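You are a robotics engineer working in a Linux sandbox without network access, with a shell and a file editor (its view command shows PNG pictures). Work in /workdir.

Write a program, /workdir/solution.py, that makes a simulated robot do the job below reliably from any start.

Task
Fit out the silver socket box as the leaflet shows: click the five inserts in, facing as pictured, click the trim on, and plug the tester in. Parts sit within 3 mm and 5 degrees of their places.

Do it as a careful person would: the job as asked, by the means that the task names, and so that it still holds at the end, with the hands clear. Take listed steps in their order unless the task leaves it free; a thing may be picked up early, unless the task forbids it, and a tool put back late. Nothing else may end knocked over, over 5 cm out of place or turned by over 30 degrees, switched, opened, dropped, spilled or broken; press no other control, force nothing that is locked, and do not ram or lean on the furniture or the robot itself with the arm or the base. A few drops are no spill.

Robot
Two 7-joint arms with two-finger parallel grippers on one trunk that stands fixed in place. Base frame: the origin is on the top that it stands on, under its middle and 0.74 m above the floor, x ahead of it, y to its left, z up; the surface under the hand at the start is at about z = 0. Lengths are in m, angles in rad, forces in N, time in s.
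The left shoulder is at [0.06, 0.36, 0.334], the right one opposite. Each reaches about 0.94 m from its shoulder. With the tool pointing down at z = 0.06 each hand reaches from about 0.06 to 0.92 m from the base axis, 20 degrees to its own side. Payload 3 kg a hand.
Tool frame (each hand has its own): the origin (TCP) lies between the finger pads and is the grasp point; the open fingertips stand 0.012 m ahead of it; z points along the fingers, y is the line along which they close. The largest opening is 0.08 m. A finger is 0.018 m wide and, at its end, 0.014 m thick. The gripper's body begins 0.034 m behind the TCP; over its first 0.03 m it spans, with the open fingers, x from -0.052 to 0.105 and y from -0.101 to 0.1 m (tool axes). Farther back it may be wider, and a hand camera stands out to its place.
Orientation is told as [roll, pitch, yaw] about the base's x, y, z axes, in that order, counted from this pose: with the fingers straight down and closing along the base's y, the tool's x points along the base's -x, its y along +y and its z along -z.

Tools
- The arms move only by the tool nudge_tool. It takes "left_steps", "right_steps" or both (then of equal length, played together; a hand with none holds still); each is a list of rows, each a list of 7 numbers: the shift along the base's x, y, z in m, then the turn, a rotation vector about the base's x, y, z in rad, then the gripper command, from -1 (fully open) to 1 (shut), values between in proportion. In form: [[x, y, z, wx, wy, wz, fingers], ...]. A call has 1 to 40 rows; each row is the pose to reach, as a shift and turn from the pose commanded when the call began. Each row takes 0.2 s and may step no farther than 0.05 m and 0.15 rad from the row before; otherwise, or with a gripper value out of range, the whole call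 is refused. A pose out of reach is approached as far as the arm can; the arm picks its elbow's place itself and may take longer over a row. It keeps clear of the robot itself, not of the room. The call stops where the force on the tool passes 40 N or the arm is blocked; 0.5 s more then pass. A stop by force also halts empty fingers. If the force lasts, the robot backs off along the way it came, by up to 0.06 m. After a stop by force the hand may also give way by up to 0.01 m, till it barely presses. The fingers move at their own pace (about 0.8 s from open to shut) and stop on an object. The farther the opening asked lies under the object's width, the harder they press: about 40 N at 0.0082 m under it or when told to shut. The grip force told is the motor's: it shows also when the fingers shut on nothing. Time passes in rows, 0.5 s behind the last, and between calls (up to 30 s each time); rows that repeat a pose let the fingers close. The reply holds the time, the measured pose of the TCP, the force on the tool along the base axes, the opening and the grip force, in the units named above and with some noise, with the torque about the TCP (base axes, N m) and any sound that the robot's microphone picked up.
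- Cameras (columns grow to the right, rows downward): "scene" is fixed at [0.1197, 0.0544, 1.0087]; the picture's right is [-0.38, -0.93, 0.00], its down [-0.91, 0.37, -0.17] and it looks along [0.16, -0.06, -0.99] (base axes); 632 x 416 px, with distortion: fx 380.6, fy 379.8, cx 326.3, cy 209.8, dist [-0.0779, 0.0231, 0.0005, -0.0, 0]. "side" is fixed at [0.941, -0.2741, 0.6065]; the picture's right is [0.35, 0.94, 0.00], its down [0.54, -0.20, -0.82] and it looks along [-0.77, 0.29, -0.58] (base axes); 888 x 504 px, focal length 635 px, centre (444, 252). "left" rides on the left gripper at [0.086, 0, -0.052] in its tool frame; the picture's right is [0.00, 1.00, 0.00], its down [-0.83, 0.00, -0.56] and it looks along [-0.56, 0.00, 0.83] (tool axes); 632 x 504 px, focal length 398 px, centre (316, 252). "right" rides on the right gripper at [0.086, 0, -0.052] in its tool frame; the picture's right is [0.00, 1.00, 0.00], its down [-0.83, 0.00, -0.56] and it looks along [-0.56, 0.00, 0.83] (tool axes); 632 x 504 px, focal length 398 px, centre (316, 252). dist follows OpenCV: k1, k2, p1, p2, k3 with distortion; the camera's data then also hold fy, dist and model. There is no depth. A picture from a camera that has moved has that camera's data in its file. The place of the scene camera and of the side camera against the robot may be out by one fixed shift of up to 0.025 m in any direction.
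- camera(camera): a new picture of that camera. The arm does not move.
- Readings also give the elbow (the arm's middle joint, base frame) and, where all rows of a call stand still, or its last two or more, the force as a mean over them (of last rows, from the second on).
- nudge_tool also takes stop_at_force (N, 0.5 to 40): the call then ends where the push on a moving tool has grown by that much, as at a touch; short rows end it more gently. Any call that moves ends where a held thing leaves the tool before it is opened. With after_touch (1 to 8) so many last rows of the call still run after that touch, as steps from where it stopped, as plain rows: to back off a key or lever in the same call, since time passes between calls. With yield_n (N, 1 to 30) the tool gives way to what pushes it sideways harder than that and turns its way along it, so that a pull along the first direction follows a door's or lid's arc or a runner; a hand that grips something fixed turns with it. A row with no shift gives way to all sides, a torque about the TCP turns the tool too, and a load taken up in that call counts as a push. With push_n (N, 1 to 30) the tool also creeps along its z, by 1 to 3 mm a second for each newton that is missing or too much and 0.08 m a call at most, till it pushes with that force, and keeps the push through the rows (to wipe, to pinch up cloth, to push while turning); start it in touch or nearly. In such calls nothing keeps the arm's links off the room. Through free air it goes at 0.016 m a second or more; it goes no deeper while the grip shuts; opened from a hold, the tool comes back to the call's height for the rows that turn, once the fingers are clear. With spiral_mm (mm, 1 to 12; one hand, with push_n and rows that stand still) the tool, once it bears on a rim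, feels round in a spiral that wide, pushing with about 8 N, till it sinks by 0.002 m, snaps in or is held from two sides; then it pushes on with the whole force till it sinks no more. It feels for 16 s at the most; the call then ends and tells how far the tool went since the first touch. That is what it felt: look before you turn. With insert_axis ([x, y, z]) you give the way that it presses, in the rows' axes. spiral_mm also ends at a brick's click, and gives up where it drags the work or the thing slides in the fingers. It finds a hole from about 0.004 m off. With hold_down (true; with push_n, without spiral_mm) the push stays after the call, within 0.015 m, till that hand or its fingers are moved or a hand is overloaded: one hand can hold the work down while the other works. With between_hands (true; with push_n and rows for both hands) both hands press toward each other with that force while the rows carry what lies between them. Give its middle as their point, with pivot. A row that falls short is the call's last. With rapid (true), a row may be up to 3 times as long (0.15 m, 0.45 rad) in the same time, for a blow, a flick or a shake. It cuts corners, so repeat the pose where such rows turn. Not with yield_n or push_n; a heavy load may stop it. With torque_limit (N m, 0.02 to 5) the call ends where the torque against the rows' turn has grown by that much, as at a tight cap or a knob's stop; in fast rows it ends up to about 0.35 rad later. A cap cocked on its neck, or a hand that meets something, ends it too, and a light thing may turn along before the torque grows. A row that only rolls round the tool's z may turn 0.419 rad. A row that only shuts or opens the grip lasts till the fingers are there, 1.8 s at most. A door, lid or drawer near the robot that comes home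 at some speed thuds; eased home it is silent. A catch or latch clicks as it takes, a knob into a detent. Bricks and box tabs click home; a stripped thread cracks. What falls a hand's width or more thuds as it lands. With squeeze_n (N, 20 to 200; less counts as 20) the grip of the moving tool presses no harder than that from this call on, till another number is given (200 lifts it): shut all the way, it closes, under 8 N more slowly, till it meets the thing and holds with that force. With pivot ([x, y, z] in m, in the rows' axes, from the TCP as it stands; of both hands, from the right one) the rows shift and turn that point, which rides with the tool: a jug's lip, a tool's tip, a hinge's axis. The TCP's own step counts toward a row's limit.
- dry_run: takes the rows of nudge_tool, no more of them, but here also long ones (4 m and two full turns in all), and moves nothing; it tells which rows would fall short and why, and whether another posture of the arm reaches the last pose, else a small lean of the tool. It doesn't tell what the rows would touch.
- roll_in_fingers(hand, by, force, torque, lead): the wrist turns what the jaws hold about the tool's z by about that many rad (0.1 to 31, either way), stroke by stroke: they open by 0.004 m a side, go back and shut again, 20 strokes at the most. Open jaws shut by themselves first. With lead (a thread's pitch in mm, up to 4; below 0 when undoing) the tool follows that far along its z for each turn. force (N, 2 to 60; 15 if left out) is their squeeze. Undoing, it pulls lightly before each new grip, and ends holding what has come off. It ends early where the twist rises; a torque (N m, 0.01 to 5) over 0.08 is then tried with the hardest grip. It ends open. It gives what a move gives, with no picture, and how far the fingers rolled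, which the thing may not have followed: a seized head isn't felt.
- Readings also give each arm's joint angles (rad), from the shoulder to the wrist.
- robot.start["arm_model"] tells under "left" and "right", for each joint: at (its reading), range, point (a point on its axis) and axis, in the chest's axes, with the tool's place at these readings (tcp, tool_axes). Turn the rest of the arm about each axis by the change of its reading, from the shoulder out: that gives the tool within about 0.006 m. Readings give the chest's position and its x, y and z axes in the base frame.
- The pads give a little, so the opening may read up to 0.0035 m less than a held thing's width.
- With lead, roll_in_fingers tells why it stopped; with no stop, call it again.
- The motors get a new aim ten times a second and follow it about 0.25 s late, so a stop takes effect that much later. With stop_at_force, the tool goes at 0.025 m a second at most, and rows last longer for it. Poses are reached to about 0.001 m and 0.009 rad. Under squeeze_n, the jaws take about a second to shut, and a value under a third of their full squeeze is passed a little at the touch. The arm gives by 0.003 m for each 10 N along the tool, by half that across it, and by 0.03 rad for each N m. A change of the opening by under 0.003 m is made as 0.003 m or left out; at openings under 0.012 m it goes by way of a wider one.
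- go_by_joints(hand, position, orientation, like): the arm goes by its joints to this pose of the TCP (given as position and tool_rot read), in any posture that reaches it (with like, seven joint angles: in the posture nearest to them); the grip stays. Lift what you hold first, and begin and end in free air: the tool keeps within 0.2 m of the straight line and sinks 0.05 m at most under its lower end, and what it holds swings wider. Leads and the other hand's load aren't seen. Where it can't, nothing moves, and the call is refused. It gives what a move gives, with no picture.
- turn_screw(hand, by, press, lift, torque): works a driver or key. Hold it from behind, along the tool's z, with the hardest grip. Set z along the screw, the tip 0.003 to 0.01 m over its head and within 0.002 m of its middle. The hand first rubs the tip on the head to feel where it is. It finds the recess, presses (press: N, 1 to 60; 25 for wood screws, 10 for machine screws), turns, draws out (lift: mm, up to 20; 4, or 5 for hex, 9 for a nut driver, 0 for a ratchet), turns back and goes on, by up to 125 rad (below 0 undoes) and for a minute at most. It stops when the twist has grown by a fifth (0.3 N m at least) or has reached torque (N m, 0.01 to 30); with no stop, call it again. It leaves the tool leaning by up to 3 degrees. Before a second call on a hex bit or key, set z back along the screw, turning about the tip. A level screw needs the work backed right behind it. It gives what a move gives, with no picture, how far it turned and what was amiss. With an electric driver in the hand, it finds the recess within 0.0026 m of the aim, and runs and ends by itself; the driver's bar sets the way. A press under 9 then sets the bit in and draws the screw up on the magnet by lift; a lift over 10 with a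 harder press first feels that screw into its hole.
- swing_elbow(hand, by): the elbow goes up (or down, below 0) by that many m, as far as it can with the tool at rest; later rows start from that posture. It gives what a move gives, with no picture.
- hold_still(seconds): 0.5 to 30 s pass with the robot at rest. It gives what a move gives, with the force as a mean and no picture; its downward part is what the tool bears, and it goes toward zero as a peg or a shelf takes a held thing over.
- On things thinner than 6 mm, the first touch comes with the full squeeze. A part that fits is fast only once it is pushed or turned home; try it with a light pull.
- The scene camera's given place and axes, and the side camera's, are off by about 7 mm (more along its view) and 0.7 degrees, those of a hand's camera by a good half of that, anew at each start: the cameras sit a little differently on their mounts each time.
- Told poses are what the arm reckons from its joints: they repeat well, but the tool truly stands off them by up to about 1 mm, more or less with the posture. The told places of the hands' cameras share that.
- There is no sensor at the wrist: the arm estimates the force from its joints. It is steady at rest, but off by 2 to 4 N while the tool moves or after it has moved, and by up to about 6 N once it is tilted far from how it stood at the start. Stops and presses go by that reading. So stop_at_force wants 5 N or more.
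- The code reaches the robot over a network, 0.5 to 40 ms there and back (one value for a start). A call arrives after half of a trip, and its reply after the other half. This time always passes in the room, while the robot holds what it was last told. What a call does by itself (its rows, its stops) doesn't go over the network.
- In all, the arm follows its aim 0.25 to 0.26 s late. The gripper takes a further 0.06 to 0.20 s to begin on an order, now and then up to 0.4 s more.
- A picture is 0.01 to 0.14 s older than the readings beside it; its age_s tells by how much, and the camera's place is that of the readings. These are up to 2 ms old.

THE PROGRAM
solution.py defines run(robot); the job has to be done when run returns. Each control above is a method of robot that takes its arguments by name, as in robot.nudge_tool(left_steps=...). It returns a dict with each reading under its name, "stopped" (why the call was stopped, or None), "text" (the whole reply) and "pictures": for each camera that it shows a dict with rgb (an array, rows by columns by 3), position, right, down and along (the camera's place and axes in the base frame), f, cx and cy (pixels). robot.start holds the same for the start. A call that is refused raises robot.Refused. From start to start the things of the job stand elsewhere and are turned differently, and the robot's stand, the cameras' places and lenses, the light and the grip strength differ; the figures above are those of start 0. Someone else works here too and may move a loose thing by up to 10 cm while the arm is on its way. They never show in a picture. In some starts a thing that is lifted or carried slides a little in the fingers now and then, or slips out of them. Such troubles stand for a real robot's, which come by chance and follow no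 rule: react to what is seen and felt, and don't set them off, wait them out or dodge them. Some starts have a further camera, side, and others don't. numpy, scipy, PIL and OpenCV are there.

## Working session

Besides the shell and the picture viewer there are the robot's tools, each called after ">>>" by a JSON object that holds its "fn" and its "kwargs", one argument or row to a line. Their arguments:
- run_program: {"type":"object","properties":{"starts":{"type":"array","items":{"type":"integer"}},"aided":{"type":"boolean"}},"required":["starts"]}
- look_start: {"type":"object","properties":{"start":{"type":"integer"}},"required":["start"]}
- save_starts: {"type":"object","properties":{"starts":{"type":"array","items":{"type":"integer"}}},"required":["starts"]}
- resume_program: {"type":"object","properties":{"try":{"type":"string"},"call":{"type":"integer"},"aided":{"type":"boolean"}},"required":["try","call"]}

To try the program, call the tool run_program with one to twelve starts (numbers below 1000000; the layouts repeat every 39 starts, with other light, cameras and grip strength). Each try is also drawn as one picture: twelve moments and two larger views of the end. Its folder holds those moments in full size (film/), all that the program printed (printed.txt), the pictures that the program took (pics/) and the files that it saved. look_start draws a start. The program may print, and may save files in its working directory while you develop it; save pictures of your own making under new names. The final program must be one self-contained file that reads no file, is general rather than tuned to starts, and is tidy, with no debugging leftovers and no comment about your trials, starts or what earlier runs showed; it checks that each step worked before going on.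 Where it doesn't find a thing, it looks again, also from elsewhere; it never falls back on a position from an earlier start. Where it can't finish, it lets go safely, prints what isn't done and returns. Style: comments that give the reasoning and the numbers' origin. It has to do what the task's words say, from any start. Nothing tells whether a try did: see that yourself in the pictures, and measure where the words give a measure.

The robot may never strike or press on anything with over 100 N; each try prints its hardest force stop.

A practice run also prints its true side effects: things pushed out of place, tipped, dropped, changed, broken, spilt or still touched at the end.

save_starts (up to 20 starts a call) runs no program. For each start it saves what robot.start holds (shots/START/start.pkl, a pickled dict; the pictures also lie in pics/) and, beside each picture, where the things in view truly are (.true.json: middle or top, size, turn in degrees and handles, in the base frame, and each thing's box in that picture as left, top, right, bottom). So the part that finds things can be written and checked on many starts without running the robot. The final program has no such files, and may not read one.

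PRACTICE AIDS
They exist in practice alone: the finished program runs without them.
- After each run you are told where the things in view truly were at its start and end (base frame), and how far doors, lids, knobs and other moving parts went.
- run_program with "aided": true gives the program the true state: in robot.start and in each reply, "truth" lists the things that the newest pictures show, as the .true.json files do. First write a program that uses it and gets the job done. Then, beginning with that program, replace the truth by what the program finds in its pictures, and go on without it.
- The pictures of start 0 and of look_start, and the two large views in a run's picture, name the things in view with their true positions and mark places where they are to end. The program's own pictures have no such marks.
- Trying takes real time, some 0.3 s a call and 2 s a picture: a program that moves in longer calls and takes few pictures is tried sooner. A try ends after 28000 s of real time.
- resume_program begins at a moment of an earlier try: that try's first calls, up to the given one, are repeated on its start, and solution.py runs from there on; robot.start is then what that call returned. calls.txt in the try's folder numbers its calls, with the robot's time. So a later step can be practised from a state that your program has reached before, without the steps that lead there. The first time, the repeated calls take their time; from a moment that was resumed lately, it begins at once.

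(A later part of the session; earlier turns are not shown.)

```bash
cd /workdir && sed -n 1,300p dev/parts/c_vision.py
```

```text
# ------------------------------------------------------------------------------------- sight

Fit = namedtuple("Fit", "score pose")
NOTHING = Fit(0.0, None)
# How far a fit may leave its first guess: shifts, then turns.
LEVEL = np.array([0.02, 0.02, 0.4 * MM, 0.2 * DEG, 0.2 * DEG, 0.5])
RESTING = np.array([0.02, 0.02, 0.05 * MM, 0.05 * DEG, 0.05 * DEG, 0.5])
ALOFT = np.array([0.02, 0.02, 0.01, 0.2 * DEG, 0.2 * DEG, 0.5])
LOOSE = np.array([0.02, 0.02, 0.01, 0.2, 0.2, 0.5])
FIXED = np.array([MM, MM, 0.5 * MM, 0.002, 0.002, 0.004])
GUIDED = np.array([0.2 * MM, 0.2 * MM, 5 * MM, 0.0002, 0.0002, 0.002])
SLIDING = np.array([5 * MM, MM, 5 * MM, 0.001, 0.0005, 0.001])    # these two along the tool's axes
SWINGING = np.array([5 * MM, MM, 5 * MM, 0.001, 0.2, 0.001])


def ramp(value, zero, one):
    return np.clip((value - zero) / (one - zero), 0, 1)


def best_of(fits):
    return max(fits, key=lambda fit: fit.score, default=NOTHING)


def told_pose(picture):
    axes = np.array([picture["right"], picture["down"], picture["along"]]).T
    return pose_at(picture["position"], turn(turn_vector(axes)))


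class Camera:
    """A hand camera: its told pose on the tool, its mount's error, its colour for the bench."""

    def __init__(self, on_tool):
        self.on_tool, self.mount, self.grey = on_tool, np.eye(4), None


class View:
    """One picture of a hand camera, with its colours given as shares of the bench's."""

    def __init__(self, picture, camera, gap, links):
        rgb = picture["rgb"].astype(np.float32)
        if camera.grey is None:
            camera.grey = np.median(rgb.reshape(-1, 3), axis=0)
        self.camera, self.rgb, self.f = camera, rgb / camera.grey, picture["f"]
        # The told centre counts from the corner of the first pixel, an array from its middle.
        self.centre = np.array([picture["cx"], picture["cy"]]) - 0.5
        self.size = np.array(rgb.shape[1::-1])
        self.gap = gap
        self.place(told_pose(picture))
        # Of the arms' spheres, those within 65 degrees of the view's axis may be in the way.
        self.links = links[unit(links[:, :3] - self.eye) @ self.pose[:3, 2] > np.cos(65 * DEG)]
        self.likeness = self._likeness(cv2.GaussianBlur(self.rgb, (0, 0), 1))

    def place(self, told):
        """Set where the picture was taken, and with that the tool and the fingers that it shows."""
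        self.told, self.tool = told, told @ inverse(self.camera.on_tool)
        self.fingers = [(self.tool @ pose_at(sign * self.gap / 2 * Y, np.diag([sign, sign, 1])),
                         np.multiply(low, MM), np.multiply(high, MM)) for sign in (1, -1)
                        for low, high in (((-10.5, -1, -8), (10.5, 16, 13.5)),
                                          ((-12, 5, -45), (12, 27, -6)))]

    @staticmethod
    def _likeness(rgb):
        """For each colour, how well each pixel agrees with it (0 to 1)."""
        hue, saturation, value = cv2.split(cv2.cvtColor(rgb, cv2.COLOR_RGB2HSV))
        maps = {name: ramp(np.abs((hue - middle + 180) % 360 - 180), 1.5 * width, width)
                * ramp(saturation, full - 0.18, full) * ramp(saturation * value, 0.06, 0.14)
                for name, (middle, width, full) in HUES.items()}
        maps["wood"] *= ramp(saturation, 0.68, 0.55)
        maps["light"] = ramp(value, 0.6, 1.25) * ramp(saturation, 0.4, 0.25)
        maps["dark"] = ramp(value, 0.85, 0.6) * ramp(saturation * value, 0.3, 0.18)
        maps["any"] = np.ones_like(value)
        return np.array([maps[name] for name in COLOURS], np.float32)

    @property
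    def pose(self):
        return self.told @ self.camera.mount

    @property
    def eye(self):
        return self.pose[:3, 3]

    def project(self, points):
        local = (points - self.eye) @ self.pose[:3, :3]
        return self.centre + self.f * local[..., :2] / np.maximum(local[..., 2:], MM)

    def shows(self, points, cuboids=()):
        """Which of the points are in the picture, and not behind a cuboid, a finger or an arm."""
        pixels, solids = self.project(points), Solids([*self.fingers, *cuboids])
        shown = ((pixels > 4) & (pixels < self.size - 5)).all(-1)
        # A plan view's points are taken in parts, as each is tested against every cuboid.
        for part in np.array_split(np.flatnonzero(shown), shown.sum() // 2000 + 1):
            sights, centres = points[part] - self.eye, self.links[:, :3] - self.eye
            ahead = unit(sights) @ centres.T
            behind_arm = (((centres ** 2).sum(1) - ahead ** 2 < self.links[:, 3] ** 2)
                          & (ahead < np.linalg.norm(sights, axis=1, keepdims=True))).any(1)
            shown[part] = ~behind_arm & ~solids.hide(points[part], self.eye)
        return shown

    @staticmethod
    def sample(image, pixels):
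        flat = np.clip(pixels, -9, 9999).astype(np.float32).reshape(len(pixels), -1, 2)
        values = cv2.remap(image, flat, None, cv2.INTER_LINEAR, borderMode=cv2.BORDER_REPLICATE)
        return values.reshape(pixels.shape[:-1] + image.shape[2:])


def edges_of(shape, pose, eye):
    """The edge samples that face the eye, in the base frame; "other" points across the edge."""
    own_eye = transform(inverse(pose), eye[None])[0]
    edges = shape.edges.copy()
    sight = unit(own_eye - edges["point"])
    first, second = (edges["face"] * sight).sum(1), (edges["other"] * sight).sum(1)
    outline = edges["kind"] == OUTLINE
    across = unit(np.cross(edges["along"], sight))
    outward = edges["other"] + outline[:, None] * edges["face"]
    edges["other"] = across * np.sign((across * outward).sum(1, keepdims=True))
    edges["point"] += edges["radius"][:, None] * edges["other"]
    end_on = np.abs((edges["along"] * sight).sum(1)) > 0.985
    edges = edges[np.where(outline, first * second < 0, first > 0.15) & ~end_on]
    edges = edges[~Solids(shape.placed(np.eye(4), -1.3 * MM)).hide(edges["point"], own_eye)]
    edges["point"] = transform(pose, edges["point"])
    for key in ("along", "other"):
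        edges[key] = edges[key] @ pose[:3, :3].T
    return edges


def patches_of(shape, pose, eye):
    """The colour samples that face the eye, and the share of area that each stands for."""
    own_eye = transform(inverse(pose), eye[None])[0]
    weight = (shape.patches["face"] * unit(own_eye - shape.patches["point"])).sum(1)
    keep = weight > 0.15
    keep[keep] = ~Solids(shape.placed(np.eye(4), -0.3 * MM)).hide(shape.patches["point"][keep],
                                                                  own_eye)
    patches = shape.patches[keep]
    patches["point"] = transform(pose, patches["point"])
    return patches, weight[keep]


def on_pins(edges):
    return edges["detail"] & (edges["kind"] == OUTLINE)


def gloom(rgb, *size):
    """Where all within that size is dark, so a thing may be lighter or darker than its ground."""
    return cv2.dilate(rgb.mean(2), np.ones(size)) < 0.55


Match = namedtuple("Match", "edges gradient miss trust")


def match(view, shape, pose, others, reach):
    """Look across each expected edge, up to reach pixels, for the edge in the picture.

    Gives for each sample the pixels that it moves per metre, how many pixels away the picture's
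    edge lies, and how clear that is (0 to 1)."""
    edges = edges_of(shape, pose, view.eye)
    edges = edges[view.shows(edges["point"], others)]
    if not len(edges):
        return Match(edges, np.zeros((0, 3)), np.zeros(0), np.zeros(0))
    pixels = view.project(edges["point"])
    flow = (view.project(edges["point"][:, None] + 1e-5 * np.eye(3)) - pixels[:, None]) / 1e-5
    along = unit((edges["along"][..., None] * flow).sum(1))
    across = along[:, ::-1] * [1, -1]
    across *= np.sign(((edges["other"][..., None] * flow).sum(1) * across).sum(1, keepdims=True))
    steps = np.arange(-np.ceil(reach) - 3, np.ceil(reach) + 3.1, 0.5)
    strips = (pixels[:, None, None] + steps[:, None, None] * across[:, None, None]
              + np.arange(-1.5, 2)[:, None] * along[:, None, None])
    profile = cv2.GaussianBlur(view.sample(view.rgb, strips).mean(2), (11, 1), 1.4)
    slopes = np.gradient(profile, 0.5, axis=1)
    drop = -(slopes * MIXES[edges["colour"]][:, None]).sum(2)
    either = ((edges["colour"] == ANY)[:, None]
              | (edges["kind"] == OUTLINE)[:, None] & gloom(profile, 1, 11))
    response = np.where((edges["kind"] == STROKE)[:, None], np.gradient(drop, 0.5, axis=1),
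                        np.where(either, np.sqrt((slopes ** 2).mean(2)), drop))
    before, here, after = response[:, 4:-6], response[:, 5:-5], response[:, 6:-4]
    steps = steps[5:-5]
    peaks = np.where((here >= before) & (here > after), np.maximum(here, 0), 0)
    # The glint down the middle of a pin must not outbid its faint outline.
    bids = np.minimum(peaks, np.where(on_pins(edges), 0.05, np.inf)[:, None])
    pick = np.arange(len(edges)), (bids * np.exp(-1.5 * (steps / reach) ** 2)).argmax(1)
    bend = np.minimum(before[pick] - 2 * here[pick] + after[pick], -1e-9)
    miss = steps[pick[1]] + np.clip(0.25 * (before[pick] - after[pick]) / bend, -0.5, 0.5)
    # The cameras' grain makes slopes of up to about 0.01 a pixel.
    return Match(edges, (flow * across[:, None]).sum(2), miss, ramp(peaks[pick], 0.01, 0.035))


def equations(found, centre, reach):
    """Weighted rows that tie a small shift, and turn about the centre, to the edges' misses."""
    weight = np.sqrt(found.trust) / (1 + (found.miss / (0.5 * reach)) ** 2)
    # A wide search would take one side of a pin, or the glint on it, for the other side.
    weight[on_pins(found.edges)] *= reach < 2.1
    rows = np.c_[found.gradient, np.cross(found.edges["point"] - centre, found.gradient)]
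    return rows * weight[:, None], found.miss * weight


def reaches(view, pose, doubt):
    """Ever shorter search widths, in pixels, for a pose that may be out by doubt."""
    first = doubt * view.f / np.linalg.norm(pose[:3, 3] - view.eye)
    return np.r_[np.geomspace(max(first, 3), 2, 5), 2]


def refine(views, shape, guess, others=(), slack=LEVEL, axes=np.eye(3), doubt=3 * MM):
    """Gauss-Newton fit of the pose to the edges; slack is given along the axes."""
    pose, prior = guess, np.kron(np.eye(2), axes.T) / slack[:, None]
    for widths in zip(*[reaches(view, guess, doubt) for view in views]):
        parts = [equations(match(view, shape, pose, others, reach), pose[:3, 3], reach)
                 for view, reach in zip(views, widths)]
        rows, wanted = map(np.concatenate, zip((prior, prior @ offset(pose, guess)), *parts))
        pose = stepped(pose, np.linalg.solve(rows.T @ rows, rows.T @ wanted))
    return Fit(agreement(views, shape, pose, others), pose)


def colour_agreement(views, shape, pose, others):
    """How well the colours agree (0 to 1), and the largest share of the thing that a view shows."""
    total = count = share = 0.0
    for view in views:
        patches, weight = patches_of(shape, pose, view.eye)
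        shown = weight * view.shows(patches["point"], others)
        columns, rows = np.clip(view.project(patches["point"]).round(), 0, view.size - 1).T
        total += shown @ view.likeness[patches["colour"], rows.astype(int), columns.astype(int)]
        count += shown.sum()
        share = max(share, shown.sum() / max(weight.sum(), 1e-9))
    return total / max(count, 1e-9), share


def agreement(views, shape, pose, others=(), error=0.6 * MM):
    """How well outline, details and colours agree with the pictures (0 to 1)."""
    hits, detail = [], []
    for view in views:
        # Shape and pose are allowed the error, and the picture's edges about a pixel.
        tolerance = np.hypot(0.9, error * view.f / np.linalg.norm(pose[:3, 3] - view.eye))
        found = match(view, shape, pose, others, 2 * tolerance)
        hits.append(found.trust * np.exp(-0.5 * (found.miss / tolerance) ** 2))
        detail.append(found.edges["detail"])
    hits, detail = np.concatenate(hits), np.concatenate(detail)
    colours, share = colour_agreement(views, shape, pose, others)
    weight = 1.0 + detail
    return hits @ weight / (weight.sum() + 2) * np.sqrt(colours) * ramp(share, 0.1, 0.4)


def turns_with(ups, step, span=360):
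    """Axes for a thing that has one of the ups on top, for every heading."""
    tips = [Rotation.align_vectors([Z], [up])[0].as_matrix() for up in ups]
    return [turn(yaw * DEG * Z) @ tip for tip in tips for yaw in np.arange(0, span, step)]


def search(view, shape, turns, place, radius, cell, others=(), floor=0.0):
    """Slide the shape, in each of the turns, over a plan view about the place."""
    poses = [shape.resting(place, axes, floor) for axes in turns]
    level = transform(poses[0], shape.corners())[:, 2].max()
    if view.eye[2] < level + 0.04:
        return []       # from so low there is no plan view
    slide = int(radius / cell)
    spread = int((np.linalg.norm(shape.corners(), axis=1).max() + 0.035) / cell)
    span = np.arange(-slide - spread, slide + spread + 1) * cell
    points = grid(place[0] + span, place[1] + span, [level])
    pixels = view.project(points).reshape(len(span), len(span), 2)
    shown = view.shows(points, others).reshape(len(span), len(span))
    plan = view.sample(cv2.GaussianBlur(view.rgb, (0, 0), 0.8), pixels)
    # Sixteen maps a colour for its edges by direction, and one for the colour itself. What is
    # hidden speaks neither for nor against a pose.
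    maps = np.zeros((len(COLOURS), 17) + shown.shape, np.float32)
    for colour in {*shape.edges["colour"], *shape.patches["colour"]}:
        slopes = np.array(np.gradient(plan @ MIXES[colour]))
        steepness = np.hypot(*slopes) + 1e-6
        either = (colour == ANY) | (COLOURS[colour] == "dark") & gloom(plan, 3, 3)
        for k in range(16):
            drop = -(np.cos(k * np.pi / 8) * slopes[0] + np.sin(k * np.pi / 8) * slopes[1])
            drop = np.where(either, np.abs(drop), drop)
            maps[colour, k] = cv2.blur(ramp(drop, 0.02, 0.07) * (drop / steepness) ** 4, (2, 2))
        maps[colour, 16] = view.sample(view.likeness[colour], pixels)
        maps[colour][:, ~shown] = 0.3
    windows = np.lib.stride_tricks.sliding_window_view(maps, (2 * slide + 1,) * 2, axis=(2, 3))
    eye = view.eye

    def on_plan(points):
        return eye[:2] + (points - eye)[:, :2] * (level - eye[2]) / (points - eye)[:, 2:]

    def cells(points):
        found = np.round((on_plan(points) - place[:2]) / cell).astype(int)
        return tuple(np.clip(found + spread, 0, 2 * spread).T)

    fits = []
    for pose in poses:
        edges, (patches, weight) = edges_of(shape, pose, eye), patches_of(shape, pose, eye)
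        if not len(edges) or not len(patches):
            continue
        at = on_plan(edges["point"])
        across = (on_plan(edges["point"] + 1e-4 * edges["along"]) - at)[:, ::-1] * [1, -1]
        outward = on_plan(edges["point"] + 1e-4 * edges["other"]) - at
        across *= np.sign((across * outward).sum(1, keepdims=True))
        way = np.round(np.arctan2(across[:, 1], across[:, 0]) * 8 / np.pi).astype(int) % 16
        total = windows[(edges["colour"], way, *cells(edges["point"]))].mean(0)
        total = total + np.tensordot((weight / weight.sum()).astype(np.float32),
                                     windows[(patches["colour"], 16, *cells(patches["point"]))], 1)
        best = np.array(np.unravel_index(total.argmax(), total.shape))
        fits.append(Fit(total.max() / 2, shifted(pose, np.r_[(best - slide) * cell, 0])))
    return fits


def distinct(fits, count):
```

```bash
cd /workdir && sed -n 301,600p dev/parts/c_vision.py
```

```text
    """The best so many fits that differ from each other."""
    kept = []
    for fit in sorted(fits, key=lambda fit: -fit.score):
        if not any(near(fit.pose, other.pose, 0.01, 22 * DEG) for other in kept):
            kept.append(fit)
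            if len(kept) == count:
                break
    return kept


def spots(views, colours, others, least, level):
    """Places at that level where all views that show them have a part-sized blot of the colours."""
    xs, ys = np.arange(-0.06, 0.75, 4 * MM), np.arange(-0.72, 0.72, 4 * MM)
    points = grid(xs, ys, [level]).reshape(len(xs), len(ys), 3)

    def plan_of(view, colour):
        if colour != "light":
            return view.sample(view.likeness[COLOURS.index(colour)], view.project(points))
        # Under a lamp the bench is as light as a white part is elsewhere, but over a wider area.
        light = view.sample(cv2.blur(view.rgb, (3, 3)), view.project(points)).min(2) + 0.01
        bench = np.maximum(cv2.morphologyEx(light, cv2.MORPH_OPEN, np.ones((19, 19))), 0.6)
        return ramp(light / bench, 1.15, 1.6)

    plans = [np.where(view.shows(points.reshape(-1, 3), others).reshape(len(xs), -1),
                      np.max([plan_of(view, colour) for colour in colours], axis=0), np.nan)
             for view in views]
    plan = np.fmin.reduce(plans)
    plan = (cv2.blur(np.nan_to_num(plan), (9, 9))
            - 0.6 * cv2.blur(np.nan_to_num(plan, nan=0.5), (25, 25)))
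    places = []
    while plan.max() > least and len(places) < 3:
        i, j = np.unravel_index(plan.argmax(), plan.shape)
        places.append(points[i, j])
        plan[max(i - 10, 0):i + 11, max(j - 10, 0):j + 11] = 0
    return places


def evidence(views, shape, fit, others):
    """A fit's agreement beyond chance, summed over the edges that the pictures show.

    No picture speaks against pins that would be hidden or would stick in another thing, so the
    score alone would favour such poses."""
    if fit.pose is None:
        return 0
    shown = sum(len(match(view, shape, fit.pose, others, 2).edges) for view in views)
    buried = np.mean(Solids(others).distance(transform(fit.pose, shape.corners())) < -4 * MM)
    return (fit.score - buried - 0.3) * shown


def best_twin(views, shape, fit, others, slack):
    """Try the poses that look nearly the same: quarter turns, or a long thing moved by a crossbar.

    The trim may also lie with one side on its rest and one on the bench, rolled by 13 degrees."""
    upright = np.eye(3)[np.abs(fit.pose[2, :3]).argmax()]
    axis = upright if shape is SHAPES["tester"] else Z
    changes = [pose_at(axes=turn(k * DEG * axis)) for k in (90, 180, 270)]
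    if shape in (SHAPES["trim"], SHAPES["box"]):
        changes = [pose_at(x * MM * X) for x in (-6, 6)]
    if shape is SHAPES["trim"] and slack is LOOSE:
        changes += [pose_at(axes=turn(roll * DEG * X)) for roll in (-13, 13)]
    twins = [refine(views, shape, fit.pose @ change, others, slack) for change in changes]
    return max([fit, *twins], key=lambda f: evidence(views, shape, f, others) + 1.5 * (f is fit))


def as_lying(views, shape, fit, others):
    """Hold a free fit to how things can lie: level, or else propped up by something."""
    def borne(fit, sunk):
        touching = Solids(others).distance(transform(fit.pose, shape.edges["point"])).min() < doubt
        return Fit(fit.score - 0.3 * (not touching or shape.bottom(fit.pose) < -sunk), fit.pose)

    # Distance shows worst. If a known floor is near, the thing is slid onto it along the sight.
    sight = fit.pose[:3, 3] - views[0].eye
    doubt = 3 * MM + 0.025 * np.linalg.norm(sight)
    choices = [(0.06, borne(fit, doubt))]
    if shape.lean(fit.pose) < 12 * DEG:
        righting = np.cross(fit.pose[:3, :3] @ shape.nearest_up(fit.pose), Z)
        level = refine(views, shape, stepped(fit.pose, np.r_[0, 0, 0, righting]), others, ALOFT)
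        choices.append((0.03, borne(level, 0)))
        for floor in (0, REST_TOP) if shape is SHAPES["trim"] else (0,):
            height = shape.bottom(level.pose) - floor
            if abs(height) < 2 * doubt and unit(sight)[2] < -0.3:
                guess = shifted(level.pose, -sight * height / sight[2])
                choices.append((0, refine(views, shape, guess, others, RESTING)))
    return max(choices, key=lambda choice: choice[1].score - choice[0])[1]


def find_resting(view, shape, place, others):
    fits = search(view, shape, turns_with(shape.ups[:1], 10), place, 0.03, 1.5 * MM, others)
    fit = best_of(refine([view], shape, f.pose, others) for f in distinct(fits, 3))
    return best_twin([view], shape, fit, others, LEVEL) if fit.score > 0.3 else fit


def find_tumbled(views, shape, place, others, floor=0.0):
    """For a thing that leans on something: any of 60 evenly spread own directions may be up."""
    heights, angles = np.linspace(-1, 1, 60), np.arange(60) * np.pi * (3 - np.sqrt(5))
    ups = np.c_[np.sqrt(1 - heights ** 2)[:, None] * np.c_[np.cos(angles), np.sin(angles)], heights]
    turns, fits = turns_with([*shape.ups, *ups], 15), []
    for view in views:
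        for fit in distinct(search(view, shape, turns, place, 0.036, 1.8 * MM, others, floor), 16):
            fit = refine([view], shape, fit.pose, others, LOOSE, doubt=5 * MM)
            fits.append(refine(views, shape, fit.pose, others, LOOSE, doubt=5 * MM))
    fits = [as_lying(views, shape, fit, others) for fit in distinct(fits, 16)]
    if not fits:
        return NOTHING
    fit = max(fits, key=lambda f: evidence(views, shape, f, others))
    return refit(views, shape, fit.pose, others)


def find_long(view, shape, turns, others, floor):
    """Search the whole work area for the box or the trim."""
    guesses = search(view, shape, turns, (0.33, 0), 0.33, 3 * MM, others, floor)
    fits = [refine([view], shape, guess, others, doubt=6 * MM)
            for _, guess in sorted(guesses, key=lambda fit: -fit.score)[:3]]
    return best_of(best_twin([view], shape, fit, others, LEVEL) for fit in fits)


def find_box(views, others):
    """To a camera that is not yet trued, the box may seem up to 2 cm nearer or farther."""
    shape, turns = SHAPES["box"], [turn(yaw * DEG * Z) @ FACING for yaw in range(-30, 31, 2)]
    finds = [(view, find_long(view, shape, turns, others, floor))
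             for view in views for floor in (-0.012, 0, 0.012)]
    return max(finds, key=lambda pair: evidence(pair[:1], shape, pair[1], others))[1]


def find_leaflet(views):
    """The pose of the middle of the leaflet's foot, by where its print shows as dark blots."""
    blots = []
    for view in views:
        grey = np.log(view.rgb.mean(2) + 0.05)
        paper = cv2.morphologyEx(cv2.blur(grey, (3, 3)), cv2.MORPH_CLOSE, np.ones((35, 35)))
        ink = ramp(paper - grey, 0.25, 0.6).astype(np.float32)
        blots.append(cv2.GaussianBlur(ink, (0, 0), 5) - cv2.GaussianBlur(ink, (0, 0), 16))

    def best(trials):
        points = INK @ (turn(trials[:, 2:] * Z) @ FACING).swapaxes(1, 2)
        points = (points + trials[:, None] * [1, 1, 0]).swapaxes(0, 1)
        total = count = 0
        for view, blot in zip(views, blots):
            shown = np.array([view.shows(row) for row in points])
            total = total + (view.sample(blot, view.project(points)) * shown).sum(0)
            count = count + shown.sum(0)
        score = total / (count + 10)
        return score.max(), trials[score.argmax()]

    _, trial = best(grid(np.arange(0.38, 0.68, 0.01), np.arange(-0.4, 0.44, 0.01),
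                         np.arange(-20, 21, 4) * DEG))
    for step in (3 * MM, MM):
        score, trial = best(trial + grid(*[np.arange(-4, 5)] * 3) * [step, step, 4 * step])
    return Fit(score, pose_at([*trial[:2], 0], turn(trial[2] * Z) @ FACING))


def refit(views, shape, pose, others):
    """Fit a thing anew where it was."""
    fit = best_twin(views, shape, refine(views, shape, pose, others, LOOSE), others, LOOSE)
    return as_lying(views, shape, fit, others)


def find_seated(view, shape, guesses, others):
    """Fit a part in a seat, which only lets it stand proud, unless it clearly lies otherwise.

    Joints and mirrorings about a seated part blur its edges, hence the larger error allowed."""
    def best(fits):
        return best_of(Fit(agreement([view], shape, pose, others, 1.2 * MM), pose)
                       for _, pose in fits)

    guided = best(refine([view], shape, guess, others, GUIDED) for guess in guesses)
    free = best(refit([view], shape, guess, others) for guess in guesses)
    if free.score < guided.score + 0.03:
        return guided
    quarters = np.round(offset(guided.pose, free.pose)[5] / (90 * DEG))
    if quarters:
        turned = pose_at(axes=turn(quarters * 90 * DEG * Z))
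        guided = best(refine([view], shape, guess @ turned, others, GUIDED) for guess in guesses)
    return free if guided.score < min(free.score - 0.1, 0.72) else guided


def find_held(view, shape, hold, others, may_swing):
    """Fit a part between the pads, where it can slide along them and swing about their axis.

    One picture shows a swing poorly, so the part is taken to sit as it did unless a slide fits
    better, and to have swung only if that fits better still."""
    def rated(pose):
        return Fit(agreement([view], shape, pose, others, 0.25 * MM), pose)

    def fit_from(pose, slack, doubt):
        return rated(refine([view], shape, pose, others, slack, view.tool[:3, :3], doubt).pose)

    def best(swings, slack):
        slides = 5 * MM * np.arange(-1, 2)
        trials = grid(slides, slides + 3 * MM, swings) if kept.score < 0.6 else ()
        guesses = [view.tool @ pose_at((x, 0, z), turn(swing * Y)) @ inverse(hold)
                   for x, z, swing in [(0, 0, 0), *trials]]
        fit = best_of([fit_from(kept.pose, slack, MM)]
                      + [fit_from(guess, slack, 3 * MM) for guess in guesses])
        return best_of([fit, fit_from(fit.pose, slack, MM)])

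    kept = rated(view.tool @ inverse(hold))
    fits = [kept, best([0], SLIDING),
            best((-0.3, -0.1, 0.1, 0.3), SWINGING) if may_swing else NOTHING]
    return fits[np.argmax([fit.score for fit in fits] - np.array([0, 0.02, 0.07]))]


def find(name, view, others):
    """Search a picture for a loose thing that has its usual side up."""
    shape, solids = SHAPES[name], Solids(others)
    if name == "trim":
        fits = [refit([view], shape, fit.pose, others) for floor in (REST_TOP, FACE_TOP)
                if (fit := find_long(view, shape, turns_with([Z], 2, 180), others, floor)).score]
    else:
        fits = [find_resting(view, shape, place, others)
                for place in spots([view], [shape.colour], others, 0.35, 0.03)]
    return best_of(fit for fit in fits if fit.score and solids.distance(
        transform(fit.pose, shape.patches["point"])).mean() > 2 * MM)


def witnesses(views, place, others):
    """The nearest three of the views that show the place."""
    return sorted((view for view in views if view.shows(place[None], others)[0]),
                  key=lambda view: np.linalg.norm(place - view.eye))[:3]


def find_fallen(name, views, others):
    """Poses in which a thing that fell might lie, each rated by its evidence."""
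    shape, fits, tried = SHAPES[name], [], []
    if name == "trim":
        turns = turns_with([Z], 2, 180) + turns_with([unit(Z + 0.8 * Y)], 3)
        fits = [refit([view], shape, fit.pose, others)
                for view in views for floor in (0, FACE_TOP / 2, FACE_TOP)
                if (fit := find_long(view, shape, turns, others, floor)).score]
    else:
        mixes = [[shape.colour]] + [["dark"], [shape.colour, "dark"]] * (name in INSERTS)
        for floor, colours in itertools.product((0, BOX_TOP), mixes):
            for place in spots(views, colours, others, 0.1, floor + 0.025):
                if ((not floor or Solids(others).distance(place) < 0.045)
                        and all(np.linalg.norm(place - other) > 0.02 for other in tried)):
                    tried.append(place)
                    close = witnesses(views, place, others)
                    fits.append(find_tumbled(close, shape, place, others, floor))
    return [Fit(evidence(witnesses(views, fit.pose[:3, 3], ()), shape, fit, others), fit.pose)
            for fit in fits if fit.score]


def confirm(views, shape, pose, others):
    """Fit a doubtful find to views from several sides; gives its pose if they bear it out."""
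    views = witnesses(views, pose[:3, 3], ())
    fits = [refit(views, shape, refit([view], shape, pose, others).pose, others) for view in views]
    if len(shape.ups) > 1:
        fits.append(find_tumbled(views, shape, pose[:3, 3], others, max(shape.bottom(pose), 0)))
    fit = max(fits, key=lambda f: evidence(views, shape, f, others), default=NOTHING)
    # With so many poses to choose from, dark clutter can agree by up to 0.55.
    return fit.pose if fit.score > 0.6 and evidence(views, shape, fit, others) > 30 else None


def seeming_box(view, box):
    """Where the box seems to be to a camera that may be out by 2 cm, above all along its view."""
    shape, fits = SHAPES["box"], []
    for floor in MM * np.arange(-24, 25, 6):
        for _, guess in search(view, shape, [box[:3, :3]], box[:3, 3], 0.022, 1.5 * MM, (), floor):
            fits.append(refine([view], shape, guess, (), LOOSE))
    return refine([view], shape, best_of(fits).pose, (), LOOSE).pose


def calibrate(views, box):
    """Fit the box's pose and the camera's error on its mount to views from several sides.

    The mount's error turns with the hand while the box stays, which tells the two apart."""
    camera, shape, guess = views[0].camera, SHAPES["box"], box
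    # The box is screwed flat to the bench, and seems to leave it only by the arm's own errors.
    # A hand camera is out by about 4 mm, twice that along its view, and by 0.4 degrees.
    prior = np.diag(1 / np.r_[0.02, 0.02, 0.05 * MM, 0.3 * DEG, 0.3 * DEG, 0.1,
                              4 * MM, 4 * MM, 8 * MM, [0.4 * DEG] * 3])
    seen = [seeming_box(view, box) for view in views]
    for reach in (3, 4, 3, 2, 2):
        parts = [(prior, prior @ np.r_[offset(box, guess), offset(camera.mount, np.eye(4))])]
        for view, pose in zip(views, seen):
            found = match(view, shape, pose, (), reach)
            rows, wanted = equations(found, pose[:3, 3], reach)
            own = equations(found, view.eye, reach)[0] @ np.kron(np.eye(2), view.told[:3, :3])
            parts.append((np.c_[rows, -own], wanted + rows @ offset(box, pose)))
        rows, wanted = map(np.concatenate, zip(*parts))
        step = np.linalg.solve(rows.T @ rows, rows.T @ wanted)
        box, camera.mount = stepped(box, step[:6]), stepped(camera.mount, step[6:])
        seen = [box] * len(views)
    return Fit(agreement(views, shape, box, error=MM), box)
```

```bash
cd /workdir && cat dev/parts/f_body.py; sed -n 1,200p dev/parts/g_job.py
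```

```text
# ------------------------------------------------------------------------------------ motion

OPEN = 0.08
UP = np.r_[Z, 0, 0, 0]      # as a row's shift and turn


class Trouble(Exception):
    """A step did not come off."""


class Body:
    """The robot's controls in terms of tool poses, and its newest readings."""

    def __init__(self, robot):
        self.robot, self.reading = robot, robot.start
        chest = pose_at(robot.start["chest position"], np.array(robot.start["chest axes"]).T)
        self.arms = {hand: Arm(robot.start["arm_model"][hand], chest) for hand in HANDS}
        self.cameras = {
            hand: Camera(inverse(self.tool(hand)) @ told_pose(robot.start["pictures"][hand]))
            for hand in HANDS}
        self.asked_gap = {hand: OPEN for hand in HANDS}
        self.clicks = 0

    def tool(self, hand):
        axes = Rotation.from_euler("xyz", self.reading[hand + "_tool_rot"]).as_matrix()
        return pose_at(self.reading[hand + "_position"], axes @ DOWN)

    def joints(self, hand):
        return np.array(self.reading[hand + "_joint angles"])

    def gap(self, hand):
        return self.reading[hand + "_finger_gap"]

    def force(self, hand):
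        return np.array(self.reading[hand + "_wrist_force"])

    def picture(self, hand):
        picture = self.robot.camera(camera=hand)["pictures"][hand]
        links = np.vstack([np.c_[arm.centres(self.joints(side)), arm.spheres[:, 3]]
                           for side, arm in self.arms.items()])
        return View(picture, self.cameras[hand], self.gap(hand), links)

    def _note(self, reply):
        self.reading = reply
        self.clicks += any(sound in str(reply.get("heard")) for sound in ("snap", "click"))
        return not reply["stopped"]

    def rows(self, hand, steps, **options):
        """Play shifts and turns from the commanded pose; whether they ran to their end."""
        fingers = float(np.clip(1 - 2 * self.asked_gap[hand] / OPEN, -1, 1))
        rows = [[*map(float, step), fingers] for step in steps]
        return self._note(self.robot.nudge_tool(**{hand + "_steps": rows}, **options))

    def move(self, hand, poses, pace=0.03, **options):
        """Go through the poses by at most pace a row; whether the last one was reached."""
        way = [self.tool(hand)]
        for pose in poses:
            step = offset(way[-1], pose)
            count = max(np.linalg.norm(step[:3]) / pace, np.linalg.norm(step[3:]) / 0.11)
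            way += list(line(way[-1], step, int(count) + 1))
        while len(way) > 1:
            # A call takes 40 rows, and its turn has to stay under a half turn to be unambiguous.
            steps = list(itertools.takewhile(lambda step: np.linalg.norm(step[3:]) < 2.9,
                                             (offset(self.tool(hand), pose) for pose in way[1:41])))
            way = way[len(steps):]
            if not (self.rows(hand, steps, **options)
                    and near(self.tool(hand), way[0], 4 * MM, 2 * DEG)):
                return False
        return True

    def settle(self, hand, pose, points):
        """Correct the tool until points that ride on it are over their places for the pose.

        A move ends up to 1 mm and 0.009 rad off. The joints stick and then jump, so each
        correction takes only half of what is left."""
        for _ in range(6):
            miss = transform(pose, points) - transform(self.tool(hand), points)
            if self.reading["stopped"] or np.abs(miss[:, :2]).max() < 0.35 * MM:
                break
            self.rows(hand, [offset(self.tool(hand), pose) * [0.5, 0.5, 0, 0.5, 0.5, 0.5]])

    def lower(self, hand, height, force, pace=1.2 * MM):
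        """Go straight down until the height or the force is reached."""
        tool = self.tool(hand)
        end = shifted(tool, (height - tool[2, 3]) * Z)
        return self.move(hand, [end], pace, stop_at_force=force)

    def wiggle(self, hand, shift):
        """Circle a part that hangs on its seat's rim while bearing down, so that it slips in.

        The arm's spring presses with 13 N at most and lets it sink by only 4 mm. The robot's own
        spiral would run on down a deep seat and strike the fingertips on the box."""
        share = np.linspace(0.05, 1, 20)
        radius, angle = 1.6 * MM * np.sin(np.pi * share), 6 * np.pi * share
        shifts = np.c_[radius * np.cos(angle), radius * np.sin(angle), -4 * MM * np.sqrt(share)]
        self.rows(hand, np.c_[shifts + shift, np.zeros((20, 3))])

    def rock(self, hand):
        """Tilt a plug to and fro about its pins while bearing down; cocked by 2 degrees it jams."""
        tool, share = self.tool(hand), np.linspace(0.05, 1, 20)
        tilts = 3 * DEG * np.sin(np.pi * share) * np.sin(6 * np.pi * share)
        steps = np.c_[np.outer(-5 * MM * np.sqrt(share), Z), np.outer(tilts, tool[:3, 1])]
        self.rows(hand, steps, pivot=[0, 0, float(BOX_TOP - tool[2, 3])])

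    def withdraw(self, hand, distance):
        """Draw the tool back along its fingers; a jolt just before may stop the first tries."""
        pose = backed(self.tool(hand), distance)
        return any(self.move(hand, [pose], 0.01, stop_at_force=15) for _ in range(4))

    def set_gap(self, hand, gap):
        if abs(gap - self.asked_gap[hand]) > MM:
            self.asked_gap[hand] = gap
            # The fingers may start up to 0.6 s late: the repeated rows wait for them.
            self.rows(hand, np.zeros((3, 6)))

    def go(self, hand, tool, posture):
        try:
            return self._note(self.robot.go_by_joints(
                hand=hand, position=tool[:3, 3].tolist(), like=posture.tolist(),
                orientation=Rotation.from_matrix(tool[:3, :3] @ DOWN).as_euler("xyz").tolist()))
        except self.robot.Refused:
            return False


# --------------------------------------------------------------------------------------- job

SURE = 0.55             # agreement from which on a fit is believed; clutter stays under 0.45
CLEAR = 0.75            # from close by, a right pose scores more than this, a nearly right one less


class Scout:
    """Moves the empty hands about and keeps the bench's map true to what they see."""

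    def __init__(self, robot):
        self.body = Body(robot)
        self.arms = self.body.arms
        self.bench = Bench([arm.shoulder for arm in self.arms.values()])
        self.planner = Planner(self.arms, self.bench)
        self.fitted = []
        self.lost = {}          # things that are not where they were, and their last poses

    def fold(self):
        """Leave the start: straight up to 0.15 m over the leaflet's top, then to the sides."""
        for hand in HANDS:
            tool = self.body.tool(hand)
            self.body.move(hand, [shifted(tool, max(0.42 - tool[2, 3], 0) * Z)])
        for hand in HANDS * 2:
            if not self.parked(hand):
                self.body.go(hand, self.arms[hand].pose(PARK), PARK)

    def parked(self, hand):
        return np.abs(self.body.joints(hand) - PARK).max() < 0.15

    def park(self, hand):
        if not self.parked(hand):
            self._follow(hand, PARK)

    def travel(self, hand, posture):
        self.park(HANDS[hand == "left"])
        self._follow(hand, posture)

    def _follow(self, hand, posture):
        body, arm = self.body, self.arms[hand]
        # Short legs leave the robot no choice of way; where it refuses, shorter ones follow.
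        for leg in (1.2, 0.6, 0.3):
            path = self.planner.joint_path(hand, body.joints(hand), posture, body.gap(hand))
            if path is None:
                body.withdraw(hand, 0.02)
                continue
            stops = [q for a, b in zip([body.joints(hand), *path], path)
                     for q in np.linspace(a, b, int(np.abs(b - a)[:6].max() / leg) + 2)[1:]]
            if all(body.go(hand, arm.pose(q), q) for q in stops):
                return
            if body.reading["stopped"]:
                break
        self.planner.refused[hand].append(posture)
        raise Trouble(f"the {hand} arm found no way")

    def stand_at(self, tools, hands=HANDS, back=0.0):
        """Bring an open hand to, or that far short of, one of the tool poses; early ones first."""
        solids = self.bench.solids()
        tools = [tool for tool in tools if tool[0, 3] > 0 and clearance(solids, tool, PALM) > 4 * MM
                 and clearance(solids, backed(tool, back), hand_balls(OPEN)) > AMPLE]
        stances = [stance for hand in hands
                   for stance in self.planner.stances(hand, tools, self.body.joints(hand), back)]
        if not stances:
            raise Trouble("no arm can stand there")
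        stance = min(stances, key=lambda s: s.cost + 0.5 * self.parked(s.hand) + 0.02 * s.index)
        self.travel(stance.hand, stance.posture)
        self.body.set_gap(stance.hand, OPEN)
        return stance.hand

    def look_at(self, target, distance, yaws, slant, hands=HANDS):
        tools = [looking(target, distance, yaw * DEG, slant * DEG) for yaw in yaws]
        return self.body.picture(self.stand_at(tools, hands))

    def tour(self, places, distance):
        """Pictures of each place from two sides, as far as the arms get there."""
        tall = Solids(self.bench.trunk)
        for place in places:
            tools = [looking(place, distance + more, yaw * DEG, slant * DEG) for more in (0, 0.07)
                     for slant in (20, 5, 35) for yaw in range(0, 360, 45)]
            tools = [tool for tool in tools
                     if not tall.hide(place[None], transform(tool, CAMERA_AT[None])[0])]
            for _ in range(2):
                try:
                    view = self.body.picture(self.stand_at(tools))
                except Trouble:
                    continue
                tools = [tool for tool in tools if tool[:3, 1] @ view.tool[:3, 1] < 0.3]
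                yield view

    def wider_tour(self):
        """From 0.42 m a picture takes in half a metre or more; the bench is 1.2 m by 0.9 m."""
        middle = self.bench.poses["box"][1, 3] if "box" in self.bench.poses else 0
        return self.tour(grid((0.14, 0.42), middle + np.array([0, 0.33, -0.33]), [0.04]), 0.42)

    def survey(self):
        """Find everything from above, and true the hand cameras on the empty box."""
        bench, views = self.bench, []
        for hand, side in SIDE.items():
            for target, distance, slant in (((0.28, 0.22 * side, 0), 0.5, 0),
                                            ((0.5, 0.1 * side, 0), 0.55, 22)):
                views.append(self.look_at(np.array(target), distance, [0], slant, [hand]))
        bench.leaflet = find_leaflet(views[1::2]).pose
        for batch in itertools.chain([views], ([view] for view in self.wider_tour())):
            box = find_box(batch, bench.things())
            if box.score > SURE:
                break
        else:
            raise Trouble("the socket box is nowhere to be seen")
        bench.place_box([box.pose])
        bench.place_box([self.true_camera(hand) for hand in reversed(HANDS)])
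        # With the cameras trued, the same pictures show the leaflet's place more exactly.
        bench.leaflet = find_leaflet(views[1::2]).pose
        for name in ("trim", "stand", "tester", *sorted(INSERTS, key=lambda n: "black" in n)):
            fit = best_of(find(name, view, bench.things()) for view in views)
            if fit.score > SURE:
                bench.poses[name] = fit.pose
            else:
                self.lost[name] = None if fit.score < 0.35 else fit.pose
        self.seek_lost()
        if "trim" in bench.poses:
            bench.rest = shifted(bench.poses["trim"], -bench.poses["trim"][2, 3] * Z)

    def true_camera(self, hand):
        """Calibrate on up to four views, at least 50 degrees apart. Gives the box as seen."""
        box = self.bench.poses["box"]
        for distances in ((0.19, 0.26), (0.23, 0.3)):
            views = []
            for x in 0.04 * np.array([1, -1, -1, 1]):
                tools = [looking(box[:3, 3] + x * box[:3, 0], distance, yaw * DEG, 30 * DEG)
                         for distance in distances for yaw in range(0, 360, 20)]
                tools = [t for t in tools if all(t[:3, 1] @ v.tool[:3, 1] < 0.64 for v in views)]
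                try:
                    views.append(self.body.picture(self.stand_at(tools, [hand])))
                except Trouble:
                    continue
            if len(views) > 1 and (fit := calibrate(views, box)).score > 0.7:
                return fit.pose
        raise Trouble(f"the {hand} camera could not be trued on the box")

    def lose(self, name):
        self.lost[name] = self.bench.poses.pop(name, None)

    def seek_lost(self):
        """Look for each lost thing about where it was, then all over the bench."""
        for name, last in list(self.lost.items()):
            about = [] if last is None else [np.r_[last[:2, 3], 0.04]]
            pose = self.seek(name, self.tour(about, 0.3))
            if pose is None:
                pose = self.seek(name, self.wider_tour())
            del self.lost[name]
            if pose is not None:
                self.bench.poses[name] = pose

    def seek(self, name, tour):
        """The pose in which a tour shows a thing, or None. Odd finds get a closer look."""
        shape, others, sockets = SHAPES[name], self.bench.things(name), self.bench.sockets(name)
        views = []
        for view in tour:
            views.append(view)
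            fit = best_of([find(name, view, others), find_seated(view, shape, sockets, others)])
            if fit.score > 0.7:
                return fit.pose
        fits = find_fallen(name, views, others) if views else ()
        for _, guess in distinct([fit for fit in fits if fit.score > 8], 3):
            close = list(self.tour([guess[:3, 3]], 0.3 if name == "trim" else 0.19))
            if (pose := confirm(close + views, shape, guess, others)) is not None:
                return pose
        return None

    def glance(self, hand, target):
        """Check the loose things that the hand sees well against the map."""
        view, bench = self.body.picture(hand), self.bench
        for name, pose in list(bench.poses.items()):
            shape, others = SHAPES[name], bench.things(name)
            if (name in ("box", *self.fitted) or np.linalg.norm(pose[:3, 3] - view.eye) > 0.32
                    or colour_agreement([view], shape, pose, others)[1] < 0.5):
                continue
            fit = refit([view], shape, pose, others)
            if fit.score < SURE:
                fit = best_of([fit, find(name, view, others)])
            if fit.score < CLEAR and name == target and name != "trim":
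                other = find_tumbled([view], shape, pose[:3, 3], others, max(shape.bottom(pose), 0))
                fit = max(fit, other,
                          key=lambda f: evidence([view], shape, f, others) - 4 * (f is other))
            if fit.score > SURE:
                bench.poses[name] = fit.pose
            elif fit.score < (0.45 if name == target else 0.35):
                self.lose(name)


class Fitter(Scout):
    """Takes the parts to their seats and presses them home."""

    def fit(self, name):
        """Bring one part home, starting afresh from what is seen whenever a step fails."""
        barred, clicks, troubles = [], self.body.clicks, Counter()
        for _ in range(24):
            try:
                self.seek_lost()
                if name not in self.bench.poses:
                    self.lose(name)
```

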